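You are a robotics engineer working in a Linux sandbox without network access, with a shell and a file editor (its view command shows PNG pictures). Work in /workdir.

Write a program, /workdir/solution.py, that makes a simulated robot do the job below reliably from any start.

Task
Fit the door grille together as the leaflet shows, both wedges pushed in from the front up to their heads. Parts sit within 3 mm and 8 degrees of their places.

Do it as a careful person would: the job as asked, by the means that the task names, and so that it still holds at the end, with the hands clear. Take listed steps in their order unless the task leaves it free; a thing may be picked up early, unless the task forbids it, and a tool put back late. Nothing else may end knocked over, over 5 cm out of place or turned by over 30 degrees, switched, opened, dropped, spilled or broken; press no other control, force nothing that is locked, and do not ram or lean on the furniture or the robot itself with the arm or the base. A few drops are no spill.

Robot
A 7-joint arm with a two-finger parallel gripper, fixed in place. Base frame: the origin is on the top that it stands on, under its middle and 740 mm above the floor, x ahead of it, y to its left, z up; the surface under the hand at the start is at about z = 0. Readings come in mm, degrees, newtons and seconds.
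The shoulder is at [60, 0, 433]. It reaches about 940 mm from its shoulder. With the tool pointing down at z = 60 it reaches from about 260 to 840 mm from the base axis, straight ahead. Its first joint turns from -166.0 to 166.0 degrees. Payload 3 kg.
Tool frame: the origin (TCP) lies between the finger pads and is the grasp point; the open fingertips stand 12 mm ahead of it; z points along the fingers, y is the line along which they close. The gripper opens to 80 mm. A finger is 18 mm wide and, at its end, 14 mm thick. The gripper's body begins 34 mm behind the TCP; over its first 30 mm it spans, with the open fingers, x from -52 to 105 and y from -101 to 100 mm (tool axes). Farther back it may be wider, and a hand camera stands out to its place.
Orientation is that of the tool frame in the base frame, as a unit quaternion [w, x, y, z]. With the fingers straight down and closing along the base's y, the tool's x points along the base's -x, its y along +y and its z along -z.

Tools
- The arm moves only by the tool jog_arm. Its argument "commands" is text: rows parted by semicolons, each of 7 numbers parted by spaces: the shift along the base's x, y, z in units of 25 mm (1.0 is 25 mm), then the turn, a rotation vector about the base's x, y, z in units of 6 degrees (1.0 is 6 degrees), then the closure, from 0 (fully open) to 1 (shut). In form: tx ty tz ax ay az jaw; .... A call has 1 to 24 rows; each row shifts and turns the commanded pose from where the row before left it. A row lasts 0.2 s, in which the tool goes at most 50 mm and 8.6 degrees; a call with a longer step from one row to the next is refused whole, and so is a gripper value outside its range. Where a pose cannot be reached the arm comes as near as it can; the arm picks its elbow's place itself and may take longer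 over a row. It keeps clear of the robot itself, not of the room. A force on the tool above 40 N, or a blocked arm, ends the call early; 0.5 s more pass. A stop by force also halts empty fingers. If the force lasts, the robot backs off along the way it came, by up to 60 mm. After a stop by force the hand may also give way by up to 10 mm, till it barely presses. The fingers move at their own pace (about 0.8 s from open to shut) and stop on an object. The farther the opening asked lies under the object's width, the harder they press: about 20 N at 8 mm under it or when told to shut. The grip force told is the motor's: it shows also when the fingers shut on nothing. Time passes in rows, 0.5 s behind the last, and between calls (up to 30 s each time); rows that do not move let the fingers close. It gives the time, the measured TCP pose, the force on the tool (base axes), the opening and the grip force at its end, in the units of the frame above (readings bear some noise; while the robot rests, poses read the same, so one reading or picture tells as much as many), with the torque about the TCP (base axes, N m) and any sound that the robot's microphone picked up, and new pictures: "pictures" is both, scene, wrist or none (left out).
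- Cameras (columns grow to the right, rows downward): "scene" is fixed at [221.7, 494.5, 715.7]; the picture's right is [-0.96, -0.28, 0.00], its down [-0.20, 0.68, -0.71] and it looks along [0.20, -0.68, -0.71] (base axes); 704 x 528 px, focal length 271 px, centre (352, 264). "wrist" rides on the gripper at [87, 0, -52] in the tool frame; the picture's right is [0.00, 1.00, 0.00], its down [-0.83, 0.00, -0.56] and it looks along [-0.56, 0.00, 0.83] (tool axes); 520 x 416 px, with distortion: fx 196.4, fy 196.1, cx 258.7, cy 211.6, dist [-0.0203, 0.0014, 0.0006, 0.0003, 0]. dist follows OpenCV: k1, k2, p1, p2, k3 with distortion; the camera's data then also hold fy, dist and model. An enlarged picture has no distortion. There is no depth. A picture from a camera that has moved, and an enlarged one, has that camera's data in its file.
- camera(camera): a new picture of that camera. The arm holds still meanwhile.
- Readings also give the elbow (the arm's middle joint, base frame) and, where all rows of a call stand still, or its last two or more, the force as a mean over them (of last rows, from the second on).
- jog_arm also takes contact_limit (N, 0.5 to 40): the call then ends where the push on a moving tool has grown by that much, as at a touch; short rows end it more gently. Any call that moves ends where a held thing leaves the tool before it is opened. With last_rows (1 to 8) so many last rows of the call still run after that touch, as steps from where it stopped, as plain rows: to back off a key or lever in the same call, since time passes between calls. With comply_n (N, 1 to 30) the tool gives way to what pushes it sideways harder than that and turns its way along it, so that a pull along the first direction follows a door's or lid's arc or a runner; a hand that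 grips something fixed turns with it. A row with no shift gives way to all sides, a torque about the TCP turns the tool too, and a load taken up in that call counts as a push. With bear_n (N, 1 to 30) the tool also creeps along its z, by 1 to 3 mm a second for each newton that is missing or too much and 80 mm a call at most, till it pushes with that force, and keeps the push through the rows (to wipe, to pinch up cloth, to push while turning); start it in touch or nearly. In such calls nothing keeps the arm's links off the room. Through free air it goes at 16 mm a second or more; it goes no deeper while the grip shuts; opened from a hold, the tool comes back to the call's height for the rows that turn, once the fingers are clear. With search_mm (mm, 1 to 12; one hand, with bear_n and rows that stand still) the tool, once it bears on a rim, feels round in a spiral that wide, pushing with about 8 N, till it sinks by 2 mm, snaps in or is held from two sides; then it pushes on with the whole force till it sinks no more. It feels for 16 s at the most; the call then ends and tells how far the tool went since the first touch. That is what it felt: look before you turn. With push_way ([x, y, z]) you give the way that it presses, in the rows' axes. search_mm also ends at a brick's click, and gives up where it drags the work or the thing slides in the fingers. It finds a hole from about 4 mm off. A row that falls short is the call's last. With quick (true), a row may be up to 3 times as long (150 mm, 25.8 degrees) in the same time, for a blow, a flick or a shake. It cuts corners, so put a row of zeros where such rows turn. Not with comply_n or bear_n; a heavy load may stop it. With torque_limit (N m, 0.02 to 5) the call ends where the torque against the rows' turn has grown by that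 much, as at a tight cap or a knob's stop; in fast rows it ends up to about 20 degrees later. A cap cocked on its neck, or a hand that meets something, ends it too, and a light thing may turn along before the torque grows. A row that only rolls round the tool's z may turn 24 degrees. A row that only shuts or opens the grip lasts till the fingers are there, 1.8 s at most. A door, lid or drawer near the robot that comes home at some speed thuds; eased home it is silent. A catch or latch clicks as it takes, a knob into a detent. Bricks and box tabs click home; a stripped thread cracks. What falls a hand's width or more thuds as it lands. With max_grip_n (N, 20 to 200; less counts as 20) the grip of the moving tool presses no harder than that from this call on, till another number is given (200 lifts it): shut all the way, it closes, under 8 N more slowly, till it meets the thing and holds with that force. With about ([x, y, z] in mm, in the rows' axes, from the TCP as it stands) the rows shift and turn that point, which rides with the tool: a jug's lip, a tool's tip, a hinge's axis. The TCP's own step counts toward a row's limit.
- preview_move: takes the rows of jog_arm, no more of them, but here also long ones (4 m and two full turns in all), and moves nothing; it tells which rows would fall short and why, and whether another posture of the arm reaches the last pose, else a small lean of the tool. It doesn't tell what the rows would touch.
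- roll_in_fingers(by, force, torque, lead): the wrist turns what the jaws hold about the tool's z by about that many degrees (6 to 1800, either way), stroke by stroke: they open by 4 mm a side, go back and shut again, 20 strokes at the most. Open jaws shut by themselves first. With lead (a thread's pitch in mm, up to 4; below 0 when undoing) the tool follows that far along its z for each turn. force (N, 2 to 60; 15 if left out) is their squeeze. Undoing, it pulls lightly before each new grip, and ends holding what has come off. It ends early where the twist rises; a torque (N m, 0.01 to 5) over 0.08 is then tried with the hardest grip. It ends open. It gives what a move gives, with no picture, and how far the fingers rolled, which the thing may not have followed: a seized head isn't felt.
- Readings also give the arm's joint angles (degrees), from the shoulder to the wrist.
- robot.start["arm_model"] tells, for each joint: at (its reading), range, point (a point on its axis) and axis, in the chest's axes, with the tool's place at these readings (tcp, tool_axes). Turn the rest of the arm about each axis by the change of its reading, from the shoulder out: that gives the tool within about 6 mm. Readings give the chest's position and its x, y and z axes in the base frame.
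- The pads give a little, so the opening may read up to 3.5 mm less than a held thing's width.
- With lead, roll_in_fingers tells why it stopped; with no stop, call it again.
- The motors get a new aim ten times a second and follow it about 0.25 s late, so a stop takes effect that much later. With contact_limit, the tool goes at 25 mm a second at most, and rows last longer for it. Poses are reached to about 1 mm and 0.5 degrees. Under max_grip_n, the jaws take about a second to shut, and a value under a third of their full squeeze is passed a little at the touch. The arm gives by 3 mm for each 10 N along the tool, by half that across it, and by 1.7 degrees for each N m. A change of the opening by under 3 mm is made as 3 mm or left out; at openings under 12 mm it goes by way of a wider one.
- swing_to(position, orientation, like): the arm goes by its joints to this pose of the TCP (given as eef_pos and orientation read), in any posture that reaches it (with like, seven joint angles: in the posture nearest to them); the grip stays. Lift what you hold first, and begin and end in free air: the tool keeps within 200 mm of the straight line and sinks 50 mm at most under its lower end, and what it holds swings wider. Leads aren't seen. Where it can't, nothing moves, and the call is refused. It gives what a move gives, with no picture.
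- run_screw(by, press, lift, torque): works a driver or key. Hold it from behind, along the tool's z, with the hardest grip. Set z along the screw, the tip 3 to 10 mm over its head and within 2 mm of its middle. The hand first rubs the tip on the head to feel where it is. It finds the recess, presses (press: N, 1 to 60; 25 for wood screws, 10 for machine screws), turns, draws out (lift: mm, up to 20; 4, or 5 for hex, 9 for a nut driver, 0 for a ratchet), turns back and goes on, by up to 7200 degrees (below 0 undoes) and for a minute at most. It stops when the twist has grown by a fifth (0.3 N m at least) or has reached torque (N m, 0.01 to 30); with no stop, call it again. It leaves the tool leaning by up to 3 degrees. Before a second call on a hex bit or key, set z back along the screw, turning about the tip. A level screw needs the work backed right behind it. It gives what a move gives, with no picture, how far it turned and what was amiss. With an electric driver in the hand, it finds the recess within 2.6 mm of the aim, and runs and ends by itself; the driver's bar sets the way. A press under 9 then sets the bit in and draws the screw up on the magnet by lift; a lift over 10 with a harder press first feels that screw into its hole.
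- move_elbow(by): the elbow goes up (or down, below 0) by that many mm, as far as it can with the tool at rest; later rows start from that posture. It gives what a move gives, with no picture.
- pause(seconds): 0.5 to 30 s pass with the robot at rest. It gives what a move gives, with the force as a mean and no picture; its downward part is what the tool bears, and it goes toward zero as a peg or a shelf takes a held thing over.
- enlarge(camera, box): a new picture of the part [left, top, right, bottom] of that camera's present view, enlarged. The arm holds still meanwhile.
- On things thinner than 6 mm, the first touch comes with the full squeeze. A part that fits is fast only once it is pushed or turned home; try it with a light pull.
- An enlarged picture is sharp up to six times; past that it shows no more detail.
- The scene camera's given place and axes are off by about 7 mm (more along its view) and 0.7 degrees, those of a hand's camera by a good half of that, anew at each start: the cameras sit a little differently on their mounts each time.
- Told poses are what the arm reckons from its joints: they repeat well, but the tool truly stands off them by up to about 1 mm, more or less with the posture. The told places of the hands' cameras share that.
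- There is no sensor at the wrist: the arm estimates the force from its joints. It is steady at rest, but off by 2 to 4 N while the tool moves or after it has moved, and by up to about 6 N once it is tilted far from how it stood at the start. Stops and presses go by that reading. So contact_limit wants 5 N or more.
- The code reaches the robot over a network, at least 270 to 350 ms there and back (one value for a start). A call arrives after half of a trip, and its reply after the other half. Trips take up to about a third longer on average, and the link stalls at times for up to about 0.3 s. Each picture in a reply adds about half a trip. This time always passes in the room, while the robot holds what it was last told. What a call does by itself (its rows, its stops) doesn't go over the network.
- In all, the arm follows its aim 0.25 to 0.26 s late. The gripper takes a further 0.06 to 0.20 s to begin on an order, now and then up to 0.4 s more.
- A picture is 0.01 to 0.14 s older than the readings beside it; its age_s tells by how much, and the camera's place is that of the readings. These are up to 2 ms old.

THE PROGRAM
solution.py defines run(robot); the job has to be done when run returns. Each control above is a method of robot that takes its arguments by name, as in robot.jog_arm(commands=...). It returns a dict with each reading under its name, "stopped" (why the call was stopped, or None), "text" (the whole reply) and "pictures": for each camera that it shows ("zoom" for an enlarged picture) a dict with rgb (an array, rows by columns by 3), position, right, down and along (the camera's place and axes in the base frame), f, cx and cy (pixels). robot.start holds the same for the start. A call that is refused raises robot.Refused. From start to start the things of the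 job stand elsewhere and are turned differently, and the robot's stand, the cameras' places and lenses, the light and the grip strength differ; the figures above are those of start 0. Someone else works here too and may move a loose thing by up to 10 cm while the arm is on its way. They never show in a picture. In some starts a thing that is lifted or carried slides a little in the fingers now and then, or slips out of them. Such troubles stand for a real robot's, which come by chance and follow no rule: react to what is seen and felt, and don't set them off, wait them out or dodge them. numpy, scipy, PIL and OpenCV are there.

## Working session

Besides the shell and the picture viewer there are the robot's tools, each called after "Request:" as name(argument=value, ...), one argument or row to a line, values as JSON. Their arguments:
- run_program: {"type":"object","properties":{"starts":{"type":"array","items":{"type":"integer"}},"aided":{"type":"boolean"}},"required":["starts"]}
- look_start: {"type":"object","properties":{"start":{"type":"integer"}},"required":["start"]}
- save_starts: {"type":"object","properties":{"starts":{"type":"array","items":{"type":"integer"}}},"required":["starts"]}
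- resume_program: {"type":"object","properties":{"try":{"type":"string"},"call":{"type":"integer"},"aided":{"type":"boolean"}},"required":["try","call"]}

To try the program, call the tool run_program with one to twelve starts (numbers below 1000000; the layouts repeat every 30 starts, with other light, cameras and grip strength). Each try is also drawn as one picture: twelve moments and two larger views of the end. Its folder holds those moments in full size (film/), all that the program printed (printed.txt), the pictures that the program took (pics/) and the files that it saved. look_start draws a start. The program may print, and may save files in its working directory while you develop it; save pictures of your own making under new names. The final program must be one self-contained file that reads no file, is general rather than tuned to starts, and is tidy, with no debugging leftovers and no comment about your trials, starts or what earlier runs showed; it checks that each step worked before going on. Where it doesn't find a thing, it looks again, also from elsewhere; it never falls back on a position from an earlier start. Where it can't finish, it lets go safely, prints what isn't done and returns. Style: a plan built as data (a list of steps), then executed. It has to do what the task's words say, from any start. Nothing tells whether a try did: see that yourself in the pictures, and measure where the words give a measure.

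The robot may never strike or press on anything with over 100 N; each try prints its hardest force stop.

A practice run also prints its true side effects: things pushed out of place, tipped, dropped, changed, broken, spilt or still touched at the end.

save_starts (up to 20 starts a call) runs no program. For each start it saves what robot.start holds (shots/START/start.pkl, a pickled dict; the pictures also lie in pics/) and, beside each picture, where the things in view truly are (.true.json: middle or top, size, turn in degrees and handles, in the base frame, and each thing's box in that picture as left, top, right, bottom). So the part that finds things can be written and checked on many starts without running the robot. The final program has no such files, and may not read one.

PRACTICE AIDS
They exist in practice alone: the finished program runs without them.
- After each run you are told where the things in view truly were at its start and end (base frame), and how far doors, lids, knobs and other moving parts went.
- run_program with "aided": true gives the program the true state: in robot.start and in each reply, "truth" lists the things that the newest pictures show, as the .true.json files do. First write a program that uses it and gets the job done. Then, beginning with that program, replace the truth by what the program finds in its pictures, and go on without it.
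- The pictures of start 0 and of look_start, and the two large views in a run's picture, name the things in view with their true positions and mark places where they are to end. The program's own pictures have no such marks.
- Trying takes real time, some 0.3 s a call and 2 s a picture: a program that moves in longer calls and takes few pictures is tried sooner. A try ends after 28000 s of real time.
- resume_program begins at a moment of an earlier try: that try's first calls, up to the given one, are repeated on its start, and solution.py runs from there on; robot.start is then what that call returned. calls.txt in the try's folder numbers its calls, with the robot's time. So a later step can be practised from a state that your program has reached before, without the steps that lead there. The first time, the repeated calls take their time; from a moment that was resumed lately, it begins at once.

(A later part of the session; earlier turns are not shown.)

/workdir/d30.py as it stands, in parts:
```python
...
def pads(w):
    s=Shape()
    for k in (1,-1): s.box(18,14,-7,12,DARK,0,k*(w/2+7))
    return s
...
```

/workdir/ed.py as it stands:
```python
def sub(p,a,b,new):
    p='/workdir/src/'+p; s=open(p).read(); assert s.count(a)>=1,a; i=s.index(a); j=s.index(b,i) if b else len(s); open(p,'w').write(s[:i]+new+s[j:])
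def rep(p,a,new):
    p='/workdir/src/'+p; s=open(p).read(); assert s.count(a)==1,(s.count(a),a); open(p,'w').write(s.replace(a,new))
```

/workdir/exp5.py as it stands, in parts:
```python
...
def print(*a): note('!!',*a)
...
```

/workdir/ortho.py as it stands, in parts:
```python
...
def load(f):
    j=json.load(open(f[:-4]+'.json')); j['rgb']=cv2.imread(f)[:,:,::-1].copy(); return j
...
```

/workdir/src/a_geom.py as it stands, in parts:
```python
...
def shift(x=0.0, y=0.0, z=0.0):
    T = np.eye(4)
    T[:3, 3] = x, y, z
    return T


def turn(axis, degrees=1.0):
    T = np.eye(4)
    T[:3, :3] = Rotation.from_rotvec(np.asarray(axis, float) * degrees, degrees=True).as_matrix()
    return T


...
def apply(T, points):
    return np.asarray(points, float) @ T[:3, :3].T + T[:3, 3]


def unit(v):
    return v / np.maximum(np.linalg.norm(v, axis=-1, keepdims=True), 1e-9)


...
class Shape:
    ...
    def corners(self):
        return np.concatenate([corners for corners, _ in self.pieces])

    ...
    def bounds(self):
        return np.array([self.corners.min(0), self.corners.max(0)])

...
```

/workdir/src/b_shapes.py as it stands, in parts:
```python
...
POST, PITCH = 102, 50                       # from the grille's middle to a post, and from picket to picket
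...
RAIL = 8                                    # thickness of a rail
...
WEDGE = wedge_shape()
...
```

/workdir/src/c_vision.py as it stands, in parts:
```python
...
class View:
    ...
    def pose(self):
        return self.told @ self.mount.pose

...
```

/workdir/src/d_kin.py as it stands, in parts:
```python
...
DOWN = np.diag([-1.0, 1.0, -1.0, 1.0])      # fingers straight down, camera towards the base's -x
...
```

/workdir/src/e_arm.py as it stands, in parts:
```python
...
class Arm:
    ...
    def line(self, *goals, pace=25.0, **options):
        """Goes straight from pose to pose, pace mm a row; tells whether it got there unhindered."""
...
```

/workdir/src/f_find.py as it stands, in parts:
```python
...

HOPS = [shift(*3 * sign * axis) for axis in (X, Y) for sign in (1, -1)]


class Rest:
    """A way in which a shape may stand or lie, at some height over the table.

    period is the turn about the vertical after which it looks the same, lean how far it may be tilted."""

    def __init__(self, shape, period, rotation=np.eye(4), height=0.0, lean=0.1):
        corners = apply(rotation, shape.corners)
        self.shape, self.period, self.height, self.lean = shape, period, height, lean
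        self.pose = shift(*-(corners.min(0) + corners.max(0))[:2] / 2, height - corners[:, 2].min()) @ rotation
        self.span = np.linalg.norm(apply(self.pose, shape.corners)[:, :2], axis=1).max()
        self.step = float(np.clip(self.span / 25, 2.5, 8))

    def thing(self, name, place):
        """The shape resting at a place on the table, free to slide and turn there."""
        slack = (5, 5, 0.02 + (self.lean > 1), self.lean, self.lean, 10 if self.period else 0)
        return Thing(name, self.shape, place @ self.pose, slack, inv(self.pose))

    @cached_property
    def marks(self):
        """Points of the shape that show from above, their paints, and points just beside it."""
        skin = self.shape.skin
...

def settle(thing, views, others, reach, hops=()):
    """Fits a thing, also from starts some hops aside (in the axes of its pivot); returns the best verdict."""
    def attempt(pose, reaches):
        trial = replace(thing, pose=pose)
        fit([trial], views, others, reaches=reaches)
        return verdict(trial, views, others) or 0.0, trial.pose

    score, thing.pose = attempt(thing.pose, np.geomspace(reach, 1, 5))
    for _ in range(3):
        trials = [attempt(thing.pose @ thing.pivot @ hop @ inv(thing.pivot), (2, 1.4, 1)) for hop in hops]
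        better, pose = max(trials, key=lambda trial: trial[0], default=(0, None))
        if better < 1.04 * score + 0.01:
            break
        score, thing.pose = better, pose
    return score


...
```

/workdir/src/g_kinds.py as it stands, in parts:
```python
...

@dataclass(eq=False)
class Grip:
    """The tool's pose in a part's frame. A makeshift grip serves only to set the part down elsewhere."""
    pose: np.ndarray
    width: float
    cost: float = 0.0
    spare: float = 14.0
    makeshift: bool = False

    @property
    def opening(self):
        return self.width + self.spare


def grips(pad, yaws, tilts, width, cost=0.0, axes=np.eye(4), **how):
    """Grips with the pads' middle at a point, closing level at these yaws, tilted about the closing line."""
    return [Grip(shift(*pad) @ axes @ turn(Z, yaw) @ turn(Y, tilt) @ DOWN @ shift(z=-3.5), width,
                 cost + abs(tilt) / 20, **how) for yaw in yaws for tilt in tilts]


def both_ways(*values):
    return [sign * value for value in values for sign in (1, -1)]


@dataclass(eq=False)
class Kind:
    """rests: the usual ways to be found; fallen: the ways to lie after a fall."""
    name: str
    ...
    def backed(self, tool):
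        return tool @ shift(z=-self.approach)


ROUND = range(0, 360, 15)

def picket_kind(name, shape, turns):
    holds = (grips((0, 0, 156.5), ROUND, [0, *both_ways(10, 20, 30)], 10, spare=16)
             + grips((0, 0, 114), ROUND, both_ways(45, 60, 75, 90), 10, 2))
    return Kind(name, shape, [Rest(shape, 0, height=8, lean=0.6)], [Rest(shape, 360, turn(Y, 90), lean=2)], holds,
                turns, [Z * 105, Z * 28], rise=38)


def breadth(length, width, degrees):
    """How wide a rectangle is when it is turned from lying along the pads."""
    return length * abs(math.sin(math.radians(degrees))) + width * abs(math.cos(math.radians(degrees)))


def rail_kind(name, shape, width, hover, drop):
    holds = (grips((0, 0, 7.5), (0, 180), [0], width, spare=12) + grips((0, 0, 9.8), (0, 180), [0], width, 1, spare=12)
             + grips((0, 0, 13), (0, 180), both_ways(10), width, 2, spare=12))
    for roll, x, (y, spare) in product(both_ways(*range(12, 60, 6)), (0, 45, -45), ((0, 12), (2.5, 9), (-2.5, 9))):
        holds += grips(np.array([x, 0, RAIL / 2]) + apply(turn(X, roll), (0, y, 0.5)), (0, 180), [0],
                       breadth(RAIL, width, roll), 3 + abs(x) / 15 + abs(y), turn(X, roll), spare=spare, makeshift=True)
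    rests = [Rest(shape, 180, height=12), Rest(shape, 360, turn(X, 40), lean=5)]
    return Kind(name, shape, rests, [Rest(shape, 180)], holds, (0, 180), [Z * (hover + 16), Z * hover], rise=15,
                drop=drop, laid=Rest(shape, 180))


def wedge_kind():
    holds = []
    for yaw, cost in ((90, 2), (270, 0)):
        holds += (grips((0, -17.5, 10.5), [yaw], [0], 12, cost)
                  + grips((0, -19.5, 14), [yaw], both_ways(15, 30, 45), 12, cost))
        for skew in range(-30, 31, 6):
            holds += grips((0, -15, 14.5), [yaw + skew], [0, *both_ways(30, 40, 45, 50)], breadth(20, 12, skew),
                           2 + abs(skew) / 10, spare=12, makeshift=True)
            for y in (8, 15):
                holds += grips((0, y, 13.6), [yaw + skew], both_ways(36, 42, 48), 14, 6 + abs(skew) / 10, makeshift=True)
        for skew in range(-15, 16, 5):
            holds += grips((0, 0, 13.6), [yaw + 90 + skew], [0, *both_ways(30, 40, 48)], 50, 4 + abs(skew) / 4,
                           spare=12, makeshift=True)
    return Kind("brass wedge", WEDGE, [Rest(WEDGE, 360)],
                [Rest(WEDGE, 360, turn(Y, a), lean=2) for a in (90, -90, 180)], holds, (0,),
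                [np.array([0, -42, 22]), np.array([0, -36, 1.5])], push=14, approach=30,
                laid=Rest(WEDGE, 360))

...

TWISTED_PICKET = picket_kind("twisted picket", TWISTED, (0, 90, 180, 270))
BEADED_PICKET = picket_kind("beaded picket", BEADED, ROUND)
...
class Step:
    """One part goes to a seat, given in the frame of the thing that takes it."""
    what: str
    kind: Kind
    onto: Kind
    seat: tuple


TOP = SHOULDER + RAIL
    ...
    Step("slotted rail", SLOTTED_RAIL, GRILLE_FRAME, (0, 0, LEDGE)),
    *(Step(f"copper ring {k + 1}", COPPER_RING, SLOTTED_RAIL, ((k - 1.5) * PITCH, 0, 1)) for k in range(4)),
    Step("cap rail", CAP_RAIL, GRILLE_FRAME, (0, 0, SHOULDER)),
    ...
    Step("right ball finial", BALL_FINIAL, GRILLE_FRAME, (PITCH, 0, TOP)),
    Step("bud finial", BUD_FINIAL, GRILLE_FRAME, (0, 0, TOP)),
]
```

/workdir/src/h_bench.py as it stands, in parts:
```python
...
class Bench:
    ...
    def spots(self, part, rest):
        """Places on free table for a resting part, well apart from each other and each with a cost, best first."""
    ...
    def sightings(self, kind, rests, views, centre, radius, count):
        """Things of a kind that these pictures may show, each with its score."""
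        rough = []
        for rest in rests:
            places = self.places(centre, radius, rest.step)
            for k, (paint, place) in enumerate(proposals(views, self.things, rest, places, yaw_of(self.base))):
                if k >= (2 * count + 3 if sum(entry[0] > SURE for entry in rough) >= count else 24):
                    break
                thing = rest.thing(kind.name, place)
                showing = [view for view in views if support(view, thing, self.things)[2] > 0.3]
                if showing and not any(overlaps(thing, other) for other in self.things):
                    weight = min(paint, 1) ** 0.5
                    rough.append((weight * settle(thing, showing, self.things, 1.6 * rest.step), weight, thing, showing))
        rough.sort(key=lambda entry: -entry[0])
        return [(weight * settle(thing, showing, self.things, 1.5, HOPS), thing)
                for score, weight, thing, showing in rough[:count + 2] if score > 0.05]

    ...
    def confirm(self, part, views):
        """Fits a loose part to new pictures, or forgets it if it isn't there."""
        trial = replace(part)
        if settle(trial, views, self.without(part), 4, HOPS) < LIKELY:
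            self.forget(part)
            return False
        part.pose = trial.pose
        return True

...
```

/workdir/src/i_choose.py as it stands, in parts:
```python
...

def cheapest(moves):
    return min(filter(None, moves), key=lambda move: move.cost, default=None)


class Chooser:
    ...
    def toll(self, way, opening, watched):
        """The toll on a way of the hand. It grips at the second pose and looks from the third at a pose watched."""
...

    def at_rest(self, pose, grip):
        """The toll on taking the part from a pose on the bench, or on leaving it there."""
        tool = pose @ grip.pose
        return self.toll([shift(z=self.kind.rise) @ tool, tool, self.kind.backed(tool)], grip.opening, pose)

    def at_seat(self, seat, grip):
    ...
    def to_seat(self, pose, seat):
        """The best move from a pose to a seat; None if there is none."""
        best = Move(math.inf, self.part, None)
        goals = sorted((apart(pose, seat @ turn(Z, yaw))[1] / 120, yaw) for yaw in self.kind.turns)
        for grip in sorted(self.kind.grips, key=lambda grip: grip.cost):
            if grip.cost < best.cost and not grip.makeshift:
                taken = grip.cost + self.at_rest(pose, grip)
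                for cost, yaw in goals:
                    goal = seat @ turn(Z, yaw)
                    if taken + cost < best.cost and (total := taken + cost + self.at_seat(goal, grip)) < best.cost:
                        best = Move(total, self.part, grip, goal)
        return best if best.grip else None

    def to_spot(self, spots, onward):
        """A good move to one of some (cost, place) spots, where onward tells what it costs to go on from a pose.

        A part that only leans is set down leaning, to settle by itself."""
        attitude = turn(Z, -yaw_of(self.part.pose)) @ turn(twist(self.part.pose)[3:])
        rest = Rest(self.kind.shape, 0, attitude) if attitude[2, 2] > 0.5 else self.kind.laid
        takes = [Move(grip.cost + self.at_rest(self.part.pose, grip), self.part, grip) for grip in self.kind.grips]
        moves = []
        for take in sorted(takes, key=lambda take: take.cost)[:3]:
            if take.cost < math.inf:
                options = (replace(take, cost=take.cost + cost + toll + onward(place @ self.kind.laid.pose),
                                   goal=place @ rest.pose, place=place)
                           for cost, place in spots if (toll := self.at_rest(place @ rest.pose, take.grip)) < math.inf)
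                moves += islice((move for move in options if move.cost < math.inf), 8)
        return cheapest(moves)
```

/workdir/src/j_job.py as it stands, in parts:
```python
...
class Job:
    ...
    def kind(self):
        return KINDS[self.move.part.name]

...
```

View /workdir/start0/pics/000_scene.png

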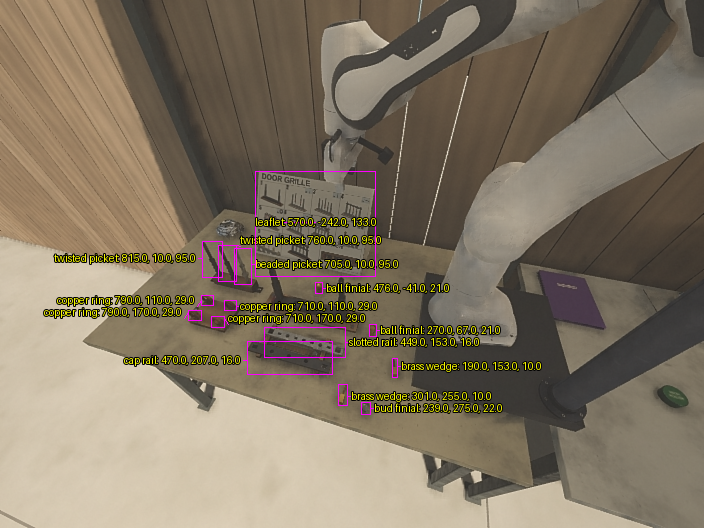

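```bash
cd /workdir; cat p1.py d35.py lg.sh ov.py ed.py; ls runs; ls runs/025_start7 | head -30; grep -n "stop:" runs/025_start7/log.txt | head -20; free -m; nproc
```

```text
# offline planning with the true layouts
from dev import *
class FakeRobot: pass
NR=[]
def job_of(s):
    r=FakeRobot(); r.start=pickle.load(open(f'shots/{s%30}/start.pkl','rb')); J=Job(r); G=truth(s); b=J.bench
    b.things+=G; b.base=G[0].pose; b.loose=[g for g in G if g.name in KINDS]; back=b.base[:3,1]; L=[g for g in G if g.name=='leaflet'][0]
    if (L.middle-G[0].middle)@back<0: print('FLIP')
    b.planes=[(0,0,1,0),np.r_[-back,(L.corners@back).max()+20]]
    loc=apply(inv(b.base),b.cells); b.bare=(abs(loc[:,0])<420)&(loc[:,1]>-270)&(loc[:,1]<250)&(cKDTree(b.room().cloud*(1,1,0)).query(b.cells)[0]>8)
    return J
def gname(m):
    g=m.grip; return f'c{m.cost:.1f}/t{angle(g.pose[:3,2],-Z):.0f}'+('M' if g.makeshift else '')
def near_misses(c,pose,n=int(os.environ.get("WHY",1))):
    rows=[]
    for g in c.kind.grips:
        tool=pose@g.pose; way=[shift(z=c.kind.rise)@tool,tool,c.kind.backed(tool)]
        gaps=np.min([c.room.gaps(p,g.opening) for p in way],0)[:2]; m=(gaps-Room.LEAST[:2]).min()
        if m>-25:
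            q=[c.room.chain.solve(p) for p in way]; ok=[x is not None for x in q]; l=min([c.room.links_gap(x) for x in q if x is not None] or [0])
            w=int(np.argmin([c.room.gaps(p,g.opening)[:2].min() for p in way])); bx=int(np.argmin(c.room.box_gaps(way[w],hand_boxes(g.opening))-np.r_[[0.5]*6,[1.5]*7]))
            rows.append((min(m,l)-6*ok.count(False),f'    {"M" if g.makeshift else "d"} z{tool[:3,2].round(2)} x{tool[:3,0].round(1)} gaps{gaps.round(1)} box{bx}@{w} ik{"".join(str(int(k)) for k in ok)} link{l:.0f} toll{c.at_rest(pose,g):.1f}'))
    for r in sorted(rows,key=lambda r:-r[0])[:n]: print(r[1])
def diagnose(J,step):
    if not os.environ.get('WHY'): return
    b=J.bench
    for p in b.loose:
        if p.name==step.kind.name:
            print('  ',p.name,p.middle.round(),round(yaw_of(p.pose)),'local',apply(inv(b.base),p.middle).round(),'others',[(o.name[:4],o.middle[:2].round()) for o in b.loose if o is not p and np.linalg.norm(o.middle-p.middle)<170]); near_misses(J.chooser(p),p.pose)
def simulate(J,routes=True):
    b=J.bench; arm=J.arm; o=[]
    def go(pose):
        if routes:
            r=b.route(pose)
            if r is None: o.append('NOROUTE '+step.what[:9]+('+' if b.held else '-')); NR.append((arm.aim,arm.joints,pose,arm.span,b.held and (b.held.name,b.held.pose),[(t.name,t.pose) for t in b.things],b.planes))
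        arm.aim=pose; arm.joints=arm.chain.solve(pose)
    for step in PLAN:
        for _ in range(7):
            try: m=J.choose(step); direct=m.place is None
            except Setback as e: o.append(f'FAIL {step.what}: {e}'); diagnose(J,step); return o
            k=KINDS[m.part.name]; tool=m.part.pose@m.grip.pose
            go(k.backed(tool)); arm.opening=arm.width=m.grip.width; arm.aim=shift(z=k.rise)@tool; arm.joints=arm.chain.solve(arm.aim)
            b.forget(m.part); b.held=Thing(k.name,k.shape,inv(m.grip.pose))
            go(m.goal@shift(*(k.entries[0] if direct else Z*k.rise))@m.grip.pose); b.held=None; arm.opening=m.grip.opening
            arm.aim=k.backed(m.goal@shift(z=k.drop*direct)@m.grip.pose); arm.joints=arm.chain.solve(arm.aim)
            t=Thing(k.name,k.shape,m.goal if direct else m.place@k.laid.pose); b.things.append(t)
            if m.cost>7+5*(k is COPPER_RING) or not direct: o.append(('' if direct else 'STAGE ')+k.name[:5]+' '+gname(m))
            if direct: J.fitted[step]=t; break
            b.loose.append(t)
        else: o.append('LOOP'); return o
    return o
if __name__=='__main__':
    for s in map(int,sys.argv[1:]):
        t0=time.time(); o=simulate(job_of(s),not os.environ.get('WHY')); print(s,'%.0fs'%(time.time()-t0),'; '.join(o),flush=True)
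        if NR: pickle.dump(NR,open(f'nr{s}.pkl','wb')); NR.clear()
from dev import *
from types import SimpleNamespace as NS
def bench_of(d,state='state_end.pkl'):
    W=pickle.load(open(f'{d}/{state}','rb')); m=Mount((1,)*6,W['mount'],W['colour']); cam=untwist(np.median(W['cam'],0))
    vs=[]
    for f in sorted(glob.glob(d+'/pics/*.png')):
        if '000_' in f: continue
        vs.append(f)
    def view(f,w=80):
        v=View(load(f),m); v.name=os.path.basename(f); v.hand=[Thing('h',hand_shape(w),v.told@inv(cam))]; return v
    J=Job(NS(start=W['start'])); b,a=J.bench,J.arm
    SHAPES={k.name:k.shape for k in (*KINDS.values(),GRILLE_FRAME,LEAFLET_STAND,*HOLDERS)}; SHAPES['stand']=STAND
    b.things=[Thing(n,SHAPES[n],p,s,v) for n,p,s,v in W['things']]; b.loose=[b.things[i] for i in W['loose']]
    J.fitted={PLAN[k]:b.things[i] for k,i in W['fitted'].items()}; b.base,b.planes,b.bare=W['base'],W['planes'],W['bare']
    a.mount=m; a.lens.mount=m; a.camera_readings,a.aim,a.pose,a.joints,a.opening,a.width,J.barred=(W[k] for k in 'cam aim pose joints opening width barred'.split())
    return J,vs,view
if __name__=='__main__':
  ims=[]
  for s in (5,8):
    J,fs,view=bench_of(f'runs/025_start{s}'); b=J.bench; vs=[view(f) for f in fs[-4:]]
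    T={5:(21,-646,133),8:(506,-7,-125)}[s]; rest=LEAFLET_STAND.rests[0]; t=rest.thing('l',shift(*T[:2])@turn(Z,T[2]))
    print(s,'true',settle(t,vs,b.things,10),[np.round(support(v,t,b.things),2) for v in vs],t.middle,yaw_of(t.pose))
    for k in (1,4):
        print([(round(float(p),2),pl[:2,3].round()) for p,pl in proposals(vs[:k],b.things,rest,b.places(b.base[:3,3],450,8),yaw_of(b.base),5)])
        print([(round(float(sc),2),th.middle.round(),round(yaw_of(th.pose))) for sc,th in b.sightings(LEAFLET_STAND,[rest],vs[:k],b.base[:3,3],450,1)])
    v=vs[1]; ims+=[overlay(v,[t],gain=1),cv2.cvtColor((v.paints[PAPER]*255).astype('u1'),8)]
    pts=apply(t.pose,LEAFLET.skin[::20,0]); print(np.percentile((v.colours-v.mount.table_colour)[v.index(pts)],[25,50,75],axis=0))
  tile(ims,2)
#!/bin/bash
grep -v "^  File\|^    \|^Trace\|^<run" /workdir/runs/$1/log.txt | awk -v a=${2:-0} -v b=${3:-9999} '$1>=a && $1<=b' | cut -c1-190
import sys,glob,cv2
from ortho import tile
d,a,b=sys.argv[1],int(sys.argv[2]),int(sys.argv[3]); sc=float(sys.argv[4]) if len(sys.argv)>4 else 1
fs=[f for f in sorted(glob.glob(d+'/o*.jpg')) if a<=int(f.split('/')[-1][1:].split('_')[0])<=b]
ims=[]
for f in fs:
    im=cv2.resize(cv2.imread(f),None,fx=sc,fy=sc,interpolation=cv2.INTER_AREA); cv2.putText(im,f.split('/')[-1][1:-4],(5,im.shape[0]-8),0,0.5,(0,255,255),1); ims.append(im)
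tile(ims,min(len(ims),int(3/sc) if len(ims)!=4 else 2 if sc==1 else 4)); print(len(fs))
def sub(p,a,b,new):
    p='/workdir/src/'+p; s=open(p).read(); assert s.count(a)>=1,a; i=s.index(a); j=s.index(b,i) if b else len(s); open(p,'w').write(s[:i]+new+s[j:])
def rep(p,a,new):
    p='/workdir/src/'+p; s=open(p).read(); assert s.count(a)==1,(s.count(a),a); open(p,'w').write(s.replace(a,new))
002_start0
003_start0
004_start0
005_start0
006_start0
007_start0
008_start0
009_start0
009_start3
009_start5
009_start8
011_start16
012_start0
012_start11
012_start12
012_start14
012_start15
012_start18
012_start2
012_start3
012_start4
012_start5
012_start7
012_start9
013_start0
013_start3
014_start7
015_start1
015_start10
015_start13
015_start14
015_start15
015_start16
015_start19
015_start6
016_start10
017_start10
018_start10
019_start10
020_start10
021_start10
022_start10
023_start0
024_start0
025_start1
025_start11
025_start12
025_start13
025_start2
025_start3
025_start4
025_start5
025_start6
025_start7
025_start8
025_start9
log.txt
o038_000.jpg
o040_001.jpg
o045_002.jpg
o045_003.jpg
o057_004.jpg
o057_005.jpg
o064_006.jpg
o072_007.jpg
o076_008.jpg
o082_009.jpg
o082_010.jpg
o092_011.jpg
o092_012.jpg
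o096_013.jpg
o096_014.jpg
o101_015.jpg
o101_016.jpg
o104_017.jpg
o104_018.jpg
o114_019.jpg
o114_020.jpg
o118_021.jpg
o118_022.jpg
o123_023.jpg
o123_024.jpg
o127_025.jpg
o127_026.jpg
o140_027.jpg
o148_028.jpg
6:48 149s   stop: row 1: the force on the tool passed its limit at  [-1.0 -1.0 1.7]
8:53 158s   stop: row 9: the force on the tool changed by as much a [-0.1 -1.1 -1.6]
22:97 303s   stop: row 17: the force on the tool changed by as much  [-0.7 -1.7 2.4]
31:119 386s   stop: row 17: the force on the tool changed by as much  [-0.5 -0.3 0.9]
38:133 418s   stop: ing left the tool; the commanded pose is now the  [-0.5 -1.8 1.3]
48:159 516s   stop: row 13: the force on the tool changed by as much  [0.2 -1.1 1.7]
52:167 546s   stop: row 13: the force on the tool changed by as much  [-0.4 -1.6 3.1]
               total        used        free      shared  buff/cache   available
Mem:            3984         351        3585          13         269        3633
Swap:              0           0           0
2
```

```bash
cd /workdir; ./lg.sh 025_start7 | head -70; ls runs/025_start7 | grep -v "^o\|state"; cat runs/025_start7/printed.txt | head; sed -n 40,56p runs/025_start7/calls.txt | cut -c1-260
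```

```text
38 115s  confirm copper ring True 0.49 [-0.4 5.8 0 2.5 0.7 -4.7] TRUE [-1.5 1.8 0.9] tilt 0/2
40 119s  confirm ball finial True 0.54 [-0.8 0.1 0 0 0 0] TRUE [0.1 0.5 0.9] tilt 0/0
40 119s STEP left twisted picket
40 119s TAKE slotted rail [414 117 10] cost 9.6 tilt 1 makeshift to [411 266]
45 142s  confirm slotted rail True 0.66 [0.3 0.3 1.4 -2.3 0 0] TRUE [-0.8 0.4 0] tilt 43/44
48 149s   stop: row 1: the force on the tool passed its limit at  [-1.0 -1.0 1.7]
49 150s  width 7.8
53 158s   stop: row 9: the force on the tool changed by as much a [-0.1 -1.1 -1.6]
57 162s  confirm slotted rail False 0.07 [0 0 0 0 0 0] TRUE [-0.8 -0.6 9.1] tilt 90/0
57 162s !! left twisted picket: it did not stay where it was set down
60 169s  find ['slotte'] [('slotte', array([410., 271.,  15.]))]
60 169s TAKE ball finial [470 -10 20] cost 3.6 tilt 22  to [671 246]
64 184s  confirm ball finial True 0.69 [1.2 0.8 0 -0.2 0 0] TRUE [0.1 0.5 0.9] tilt 0/0
68 194s  width 18.4
72 208s  sight 0.65 free 0.62 [-0.1 0.4 -0.6] hand [0.1 -0.2 0 -0.1] TRUE [-0.5 0.6 -0.1] tilt 0/0
76 217s  confirm ball finial True 0.69 [-0.7 0.5 0 -0.2 -0.1 0] TRUE [-0.8 0.3 0.9] tilt 0/0
76 217s TAKE twisted picket [760 10 94] cost 0.8 tilt 0 
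82 264s  confirm twisted picket True 0.56 [-0.1 -1.7 0 -0.5 0.4 0] TRUE [0.2 -0.7 1.1] tilt 0/0
86 276s  width 9.5
92 287s  sight 0.51 free 0.51 [-0.9 0.4 0] hand [-0.4 -0.1 0 0.1] base [0.2 -0.5 0] TRUE [0.3 -0.8 1.2] tilt 0/0
96 295s  sight 0.47 free 0.48 [-0.6 0.4 -0.2] hand [-0.5 -0.1 0 0.1] base [0.5 0 0.2] TRUE [1.4 -0.3 0.6] tilt 1/0
97 303s   stop: row 17: the force on the tool changed by as much  [-0.7 -1.7 2.4]
97 303s  pressed [-1.1 0.4 -0.2 0 0 -0.1] F [-0.7 -1.7 2.4]
101 310s  look_over 0.4 0.50 TRUE [0.1 -0.8 0.8] tilt 0/0
101 310s STEP right twisted picket
101 310s TAKE twisted picket [816 11 94] cost 0.8 tilt 1 
104 350s  confirm twisted picket True 0.54 [1.4 0.1 0 0.1 -0.1 0] TRUE [0.2 -0.7 1.1] tilt 0/0
108 361s  width 9.5
114 371s  sight 0.51 free 0.51 [-0.1 0.6 0.1] hand [0.2 -0.1 0 0.2] base [-0.3 -0.6 -0.1] TRUE [0.6 -0.8 0.2] tilt 0/0
118 379s  sight 0.45 free 0.46 [-0.7 0.9 -0.1] hand [0.3 -0.2 0 0.2] base [0 -1.1 -0.1] TRUE [0.5 -1.4 0.2] tilt 0/0
119 386s   stop: row 17: the force on the tool changed by as much  [-0.5 -0.3 0.9]
119 386s  pressed [-0.2 1.3 0.8 0.2 -0.4 0.1] F [-0.5 -0.3 0.9]
123 390s  look_over 1.5 0.45 TRUE [0.2 -1.2 1.2] tilt 0/0
123 390s STEP beaded picket
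123 390s TAKE beaded picket [705 11 94] cost 0.9 tilt 1 
127 400s  confirm beaded picket True 0.60 [0.4 0 0 0.1 0.2 0] TRUE [0.4 -0.8 1.1] tilt 0/0
131 411s  width 9.5
133 418s   stop: ing left the tool; the commanded pose is now the  [-0.5 -1.8 1.3]
133 418s !! beaded picket: it has left the fingers
136 428s  find ['beaded'] [('beaded', array([646., 186.,  10.]))]
136 428s TAKE ball finial [672 246 20] cost 2.9 tilt 0  to [671 246]
140 468s  confirm ball finial True 0.73 [0.1 -2.2 0 0.1 0 0] TRUE [0.8 -1.2 0.9] tilt 0/0
144 476s  width 18.4
148 483s  sight 0.51 free 0.55 [-0.1 1.1 -1.2] hand [1.1 0 0 0.1] TRUE [-0.4 -2.1 0.7] tilt 0/0
152 492s  confirm ball finial True 0.67 [-0.2 -0.7 0 0.1 0.1 0] TRUE [-0.5 -2.0 0.9] tilt 0/0
152 492s TAKE beaded picket [646 186 10] cost 15.5 tilt 2 
157 509s  confirm beaded picket True 0.56 [-0.8 0.5 -0.3 0 0.2 -2.3] TRUE [-0.2 -1.5 -1.6] tilt 93/92
159 516s   stop: row 13: the force on the tool changed by as much  [0.2 -1.1 1.7]
160 518s !! beaded picket: the fingers met something
161 521s TAKE beaded picket [646 185 11] cost 12.8 tilt 3 
165 540s  confirm beaded picket True 0.69 [-1.9 -0.8 -0.5 0.1 1.4 -0.2] TRUE [-1.2 -1.3 -1.5] tilt 93/93
167 546s   stop: row 13: the force on the tool changed by as much  [-0.4 -1.6 3.1]
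168 549s !! beaded picket: the fingers met something
169 552s !! beaded picket: there is no way to take it
log.txt
pics
printed.txt
solution.pysed: can't read runs/025_start7/calls.txt: No such file or directory
```

```bash
cd /workdir; cat dev.py | head -60; cat tr.py; python - <<'E'
import json,glob
for s in range(20):
    try: T=json.load(open(glob.glob(f'shots/{s}/pics/*scene.true.json')[0]))
    except Exception as e: print(s,e); continue
    T=T if isinstance(T,list) else T.get('things',T)
    if s==0: print(T[0])
    for t in T:
        if 'rail' in t['name'] and 'rest' not in t['name']: print(s,t['name'],t.get('centre',t.get('middle')),t.get('tilt'),t.get('size'),t.get('turn'))
E
```

```text
import json,glob,sys,pickle,time,os
for _f in sorted(glob.glob('/workdir/src/*.py')): exec(compile(open(_f).read(),_f,'exec'))
from ortho import load,tile,ortho
np.set_printoptions(precision=2,suppress=True,linewidth=180)
def overlay(view,things,gain=1.5,sc=1,spacing=3,others=(),col=(0,255,0)):
    im=np.clip(255*(view.rgb[:,:,::-1]/255.*gain)**0.8,0,255).astype('u1')
    im=cv2.resize(im,None,fx=sc,fy=sc,interpolation=cv2.INTER_CUBIC)
    for t in things:
        P,D,r=view.contour(t,[o for o in (*things,*others) if o is not t],spacing/sc)
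        px=(view.project(apply(t.pose,P))[0]+0.5)*sc-0.5
        for p in px: im[int(round(p[1])),int(round(p[0]))]=col
    return im
def label(im,s):
    cv2.putText(im,str(s),(5,18),0,0.55,(0,255,255),1); return im
SH={'twisted picket':TWISTED,'beaded picket':BEADED,'slotted rail':SLOTTED,'cap rail':CAP,'copper ring':RING,'brass wedge':WEDGE,'ball finial':BALL,'bud finial':BUD,'leaflet':LEAFLET}
def truth(s):
    T=json.load(open(f'/workdir/shots/{s%30}/pics/000_scene.true.json'))['things']
    out=[]
    for t in T:
        if t['name'] in SH:
            sh=SH[t['name']]; p=shift(*t['centre'][:2],t['centre'][2]-sh.bounds[1,2]/2)@turn(Z,t['yaw'])
            if t['name']=='slotted rail' and t['tilt']>20: p=shift(*t['centre'])@turn(Z,t['yaw'])@turn(X,-t['tilt'])@shift(z=-4)
            out.append(Thing(t['name'],sh,p))
    b=[t for t in out if t.name=='beaded picket'][0]; F=shift(z=-8)@b.pose@shift(235,-35)
    if not any(t.name=='leaflet' for t in out): out.append(Thing('leaflet',LEAFLET,F@shift(-100,287)))
    return [Thing('frame',FRAME,F),Thing('rack',RACK,F@shift(-290,35)),Thing('tray',TRAY,F@shift(-280,-95)),Thing('rest',REST,F@shift(0,-131))]+out
DATA={int(d.split('start')[1]):d for d in glob.glob('/workdir/runs/01[12]_start*')}
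def views_of(s,mount):
    d=DATA[s]; log,F=pickle.load(open(d+'/log.pkl','rb')); out=[]
    for f in sorted(glob.glob(d+'/pics/*.png')):
        if '000_' in f: continue
        v=View(load(f),mount); v.name=os.path.basename(f)[:-4]
        k=min(range(len(log)),key=lambda i:np.abs(log[i][1]-v.told).sum()+1e-6*i)
        v.tool=log[k][0]; v.width=log[k][3]; v.hand=[Thing('hand',hand_shape(v.width),v.tool)]; out.append(v)
    return out
import json,pickle,sys
for s in range(int(sys.argv[1]),int(sys.argv[2])):
    d=pickle.load(open(f'shots/{s}/start.pkl','rb'))
    t=json.load(open(f'shots/{s}/pics/000_scene.true.json'))['things']
    p=d['pictures']['scene']
    print('==',s,d['eef_pos'],d['orientation'],d['chest position'],'cam',p['position'],p['along'],p['f'],p['rgb'].shape)
    print('   ', '; '.join(f"{x['name']} {[int(v) for v in x['centre']]} {int(x['yaw'])}" for x in sorted(t,key=lambda x:x['name'])))
{'name': 'twisted picket', 'centre': [815.0, 10.0, 95.0], 'size': [15.0, 15.0, 174.0], 'yaw': 180.0, 'tilt': 0, 'foot_top_z': [8.0, 182.0], 'box': [202, 241, 222, 277]}
0 slotted rail [449.0, 153.0, 16.0] 0 [236.0, 24.0, 8.0] None
0 cap rail [470.0, 207.0, 16.0] 0 [236.0, 28.0, 8.0] None
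1 slotted rail [447.0, 146.0, 16.0] 0 [236.0, 24.0, 8.0] None
1 cap rail [470.0, 207.0, 16.0] 0 [236.0, 28.0, 8.0] None
2 slotted rail [483.0, -88.0, 11.0] 38 [236.0, 24.0, 8.0] None
2 cap rail [470.0, 7.0, 16.0] 0 [236.0, 28.0, 8.0] None
3 slotted rail [128.0, -447.0, 16.0] 0 [236.0, 24.0, 8.0] None
3 cap rail [207.0, -470.0, 16.0] 0 [236.0, 28.0, 8.0] None
4 slotted rail [450.0, -48.0, 16.0] 0 [236.0, 24.0, 8.0] None
4 cap rail [470.0, 7.0, 16.0] 0 [236.0, 28.0, 8.0] None
5 slotted rail [303.0, -387.0, 16.0] 0 [236.0, 24.0, 8.0] None
5 cap rail [337.0, -327.0, 16.0] 0 [236.0, 28.0, 8.0] None
6 slotted rail [484.0, 116.0, 11.0] 42 [236.0, 24.0, 8.0] None
6 cap rail [470.0, 207.0, 16.0] 0 [236.0, 28.0, 8.0] None
7 slotted rail [414.0, 117.0, 11.0] 43 [236.0, 24.0, 8.0] None
7 cap rail [470.0, 207.0, 16.0] 0 [236.0, 28.0, 8.0] None
8 slotted rail [372.0, 294.0, 16.0] 0 [236.0, 24.0, 8.0] None
8 cap rail [327.0, 337.0, 16.0] 0 [236.0, 28.0, 8.0] None
9 slotted rail [353.0, -338.0, 10.0] 32 [236.0, 24.0, 8.0] None
9 cap rail [408.0, -257.0, 16.0] 0 [236.0, 28.0, 8.0] None
10 slotted rail [488.0, 152.0, 16.0] 0 [236.0, 24.0, 8.0] None
10 cap rail [470.0, 207.0, 16.0] 0 [236.0, 28.0, 8.0] None
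11 slotted rail [276.0, -368.0, 16.0] 0 [236.0, 24.0, 8.0] None
11 cap rail [337.0, -327.0, 16.0] 0 [236.0, 28.0, 8.0] None
12 slotted rail [419.0, 79.0, 16.0] 0 [236.0, 24.0, 8.0] None
12 cap rail [420.0, 157.0, 16.0] 0 [236.0, 28.0, 8.0] None
13 slotted rail [497.0, 139.0, 16.0] 0 [236.0, 24.0, 8.0] None
13 cap rail [470.0, 207.0, 16.0] 0 [236.0, 28.0, 8.0] None
14 slotted rail [294.0, 341.0, 16.0] 0 [236.0, 24.0, 8.0] None
14 cap rail [257.0, 408.0, 16.0] 0 [236.0, 28.0, 8.0] None
15 slotted rail [399.0, 126.0, 15.0] 5 [236.0, 24.0, 8.0] None
15 cap rail [470.0, 207.0, 16.0] 0 [236.0, 28.0, 8.0] None
16 slotted rail [234.0, -353.0, 10.0] 34 [236.0, 24.0, 8.0] None
16 cap rail [334.0, -330.0, 16.0] 0 [236.0, 28.0, 8.0] None
17 slotted rail [269.0, -361.0, 16.0] 0 [236.0, 24.0, 8.0] None
17 cap rail [337.0, -327.0, 16.0] 0 [236.0, 28.0, 8.0] None
18 slotted rail [292.0, -372.0, 16.0] 0 [236.0, 24.0, 8.0] None
18 cap rail [334.0, -332.0, 16.0] 0 [236.0, 28.0, 8.0] None
19 slotted rail [292.0, -372.0, 16.0] 0 [236.0, 24.0, 8.0] None
19 cap rail [337.0, -327.0, 16.0] 0 [236.0, 28.0, 8.0] None
```

```bash
cd /workdir; cp -r src src_bak7; cat > e1.py <<'E'
from ed import *
# --- rests
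rep('f_find.py','''HOPS = [shift(*3 * sign * axis) for axis in (X, Y) for sign in (1, -1)]


class Rest:''','''class Rest:''')
rep('f_find.py','''        self.step = float(np.clip(self.span / 25, 2.5, 8))
''','''        self.step = float(np.clip(self.span / 25, 2.5, 8))
        self.release = self.pose            # where the fingers let go of it

    def tipped(self, axis, degrees, height):
        """The same rest, reached by letting go of the shape while it leans, some height over the table."""
        rest, leaning = copy(self), turn(axis, degrees) @ self.pose
        foot = self.shape.corners[apply(leaning, self.shape.corners)[:, 2].argmin()]
        rest.release = shift(*apply(self.pose, foot)[:2], height) @ shift(*-apply(leaning, foot)) @ leaning
        return rest
''')
rep('f_find.py','''def settle(thing''','''def hops_on_table(thing):
    """Other starts for the fit of a resting thing. The holes of a rail also match when it is half a pitch off."""
    long = np.ptp(thing.shape.bounds[:, 0]) > 200
    return [shift(*way) for way in both_ways(3 * X, 3 * Y, *[PITCH / 2 * X] * int(long))]


def settle(thing''')
rep('g_kinds.py','''def both_ways(*values):
    return [sign * value for value in values for sign in (1, -1)]


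''','')
rep('a_geom.py','''def unit(v):''','''def both_ways(*values):
    return [sign * value for value in values for sign in (1, -1)]


def unit(v):''')
rep('h_bench.py','self.things, 1.5, HOPS)','self.things, 1.5, hops_on_table(thing))')
rep('h_bench.py','4, HOPS)','4, hops_on_table(part))')
# --- grips
sub('g_kinds.py','@dataclass(eq=False)\nclass Grip','@dataclass(eq=False)\nclass Kind','''@dataclass(eq=False)
class Grip:
    """The tool's pose in a part's frame, before and after the closing fingers have turned the part their way.

    A grip with a landing of its own is a makeshift: it serves only to set the part down elsewhere."""
    pose: np.ndarray
    settled: np.ndarray
    width: float
    cost: float
    spare: float = 14.0
    landing: Rest = None

    @property
    def opening(self):
        return self.width + self.spare


def grips(pad, yaws, tilts, width, cost=0.0, axes=np.eye(4), skew=np.eye(4), backs=(0,), **how):
    """Grips with the pads' middle at a point or some way back from it.

    In the axes given they close level at these yaws, tilted about the closing line."""
    ways = [(axes @ turn(Z, yaw) @ turn(Y, tilt) @ DOWN @ shift(z=-3.5 - back), cost + abs(tilt) / 20 + back / 3)
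            for yaw, tilt, back in product(yaws, tilts, backs)]
    return [Grip(shift(*pad) @ skew @ way, shift(*pad) @ way, width, total, **how) for way, total in ways]


''')
sub('g_kinds.py','def picket_kind','TWISTED_PICKET =','''def picket_kind(name, shape, turns):
    holds = (grips((0, 0, 156.5), ROUND, [0, *both_ways(10, 20, 30)], 10, spare=16)
             + grips((0, 0, 114), ROUND, both_ways(45, 60, 75, 90), 10, 2, backs=(3, 5.5, 8)))
    return Kind(name, shape, [Rest(shape, 0, height=8, lean=0.6)], [Rest(shape, 360, turn(Y, 90), lean=2)], holds,
                turns, [Z * 105, Z * 28], rise=38)


def breadth(length, width, degrees):
    """How wide a rectangle is when it is turned from lying along the pads."""
    return length * abs(math.sin(math.radians(degrees))) + width * abs(math.cos(math.radians(degrees)))


def rail_kind(name, shape, width, hover, drop):
    """A rail that leans turns on edge in the fingers; it is then let go leaning, to fall flat."""
    flat = Rest(shape, 180)
    holds = (grips((0, 0, 7.5), (0, 180), [0], width, spare=12) + grips((0, 0, 9.8), (0, 180), [0], width, 1, spare=12)
             + grips((0, 0, 13), (0, 180), both_ways(10), width, 2, spare=12))
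    for side in (1, -1):
        landing = flat.tipped(X, -65 * side, 7)
        for roll, x, (y, spare) in product(range(12, 91, 6), (0, 45, -45), ((0, 12), (2.5, 9), (-2.5, 9))):
            holds += grips((x, 0, RAIL / 2), (0, 180), [0], breadth(RAIL, width, roll), 3 + abs(x) / 15 + abs(y),
                           turn(X, 90 * side), turn(X, roll * side) @ shift(0, y) @ turn(X, -90 * side), (1,),
                           spare=spare, landing=landing)
    rests = [Rest(shape, 180, height=12), Rest(shape, 360, turn(X, 40), lean=5)]
    return Kind(name, shape, rests, [flat, Rest(shape, 180, turn(X, 90))], holds, (0, 180),
                [Z * (hover + 16), Z * hover], rise=15, drop=drop, laid=flat)


def wedge_kind():
    upright, holds = Rest(WEDGE, 360), []
    for yaw, cost in ((90, 2), (270, 0)):
        holds += (grips((0, -17.5, 10.5), [yaw], [0], 12, cost)
                  + grips((0, -19.5, 14), [yaw], both_ways(15, 30, 45), 12, cost))
        for skew in range(-30, 31, 6):
            how = {"skew": turn(Z, skew), "landing": upright}
            holds += grips((0, -15, 14.5), [yaw], [0, *both_ways(30, 40, 45, 50)], breadth(20, 12, skew),
                           2 + abs(skew) / 10, spare=12, **how)
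            for y in (8, 15):
                holds += grips((0, y, 13.6), [yaw], both_ways(36, 42, 48), 14, 6 + abs(skew) / 10, **how)
        for skew in range(-15, 16, 5):
            holds += grips((0, 0, 13.6), [yaw + 90], [0, *both_ways(30, 40, 48)], 50, 4 + abs(skew) / 4,
                           skew=turn(Z, skew), spare=12, landing=upright)
    return Kind("brass wedge", WEDGE, [upright], [Rest(WEDGE, 360, turn(Y, a), lean=2) for a in (90, -90, 180)],
                holds, (0,), [np.array([0, -42, 22]), np.array([0, -36, 1.5])], push=14, approach=30, laid=upright)


def finial_kind(name, shape):
    upright = Rest(shape, 0)
    holds = (grips((0, 0, 10.5), ROUND, [0], 19) + grips((0, 0, 13.8), ROUND, both_ways(12, 22, 32, 45), 19)
             + grips((0, 0, 11), ROUND, both_ways(45, 60, 75, 90), 19, 1, backs=(1, 3.5, 6))
             + grips((0, 0, 34), ROUND, [0, *both_ways(*range(14, 68, 7))], 21.6, 4, landing=upright))
    return Kind(name, shape, [upright], [Rest(shape, 360, turn(Y, 90), lean=3)], holds, ROUND, [Z * 40, Z * 21],
                laid=upright)


''')
rep('g_kinds.py','''    """One part goes to a seat, given in the frame of the thing that takes it."""''','''    """One part goes to a seat, given in the frame of the thing that takes it.

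    With review, all that has been fitted so far is looked over afterwards."""''')
rep('g_kinds.py','''    seat: tuple
''','''    seat: tuple
    review: bool = False
''')
rep('g_kinds.py','''((k - 1.5) * PITCH, 0, 1)) for''','''((k - 1.5) * PITCH, 0, 1), k == 3) for''')
rep('g_kinds.py','''(0, 0, TOP)),''','''(0, 0, TOP), True),''')
# --- chooser
sub('i_choose.py','@dataclass(eq=False)\nclass Move','def cheapest','''@dataclass(eq=False)
class Move:
    """A part, the grip to take it with, and the pose to bring it to. If that isn't its seat, laid is how it will lie."""
    cost: float
    part: Thing
    grip: Grip
    goal: np.ndarray = None
    laid: Thing = None


''')
rep('i_choose.py','''    def at_rest(self, pose, grip):
        """The toll on taking the part from a pose on the bench, or on leaving it there."""
        tool = pose @ grip.pose
        return self.toll([shift(z=self.kind.rise) @ tool, tool, self.kind.backed(tool)], grip.opening, pose)
''','''    def at_rest(self, pose, grip, leaving=False):
        """The toll on taking the part from a pose on the bench, or on leaving it there."""
        tool, opening = (pose @ grip.settled, grip.parting) if leaving else (pose @ grip.pose, grip.opening)
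        return self.toll([shift(z=self.kind.rise) @ tool, tool, self.kind.backed(tool)], opening, pose)
''')
rep('i_choose.py','not grip.makeshift:','not grip.landing:')
sub('i_choose.py','    def to_spot',None,'''    def to_spot(self, spots, onward):
        """A good move to a spot. For a rest, spots lists (cost, place); onward tells what it costs to go on from a pose."""
        takes = [Move(grip.cost + self.at_rest(self.part.pose, grip), self.part, grip) for grip in self.kind.grips]
        moves = []
        for take in sorted(takes, key=lambda take: take.cost)[:3]:
            rest = take.grip.landing or self.kind.laid
            if take.cost < math.inf and rest:
                options = (replace(take, cost=take.cost + cost + toll + onward(place @ rest.pose),
                                   goal=place @ rest.release, laid=rest.thing(self.kind.name, place))
                           for cost, place in spots(rest)
                           if (toll := self.at_rest(place @ rest.release, take.grip, True)) < math.inf)
                moves += islice((move for move in options if move.cost < math.inf), 8)
        return cheapest(moves)
''')
E
python e1.py; grep -n "makeshift" src/*.py
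```

```text
src/g_kinds.py:11:    A grip with a landing of its own is a makeshift: it serves only to set the part down elsewhere."""
src/j_job.py:116:        if not (EMPTY if grip.makeshift else grip.width - 4) < arm.width < grip.width + 2.5:
src/j_job.py:169:        if not self.move.grip.makeshift:
```

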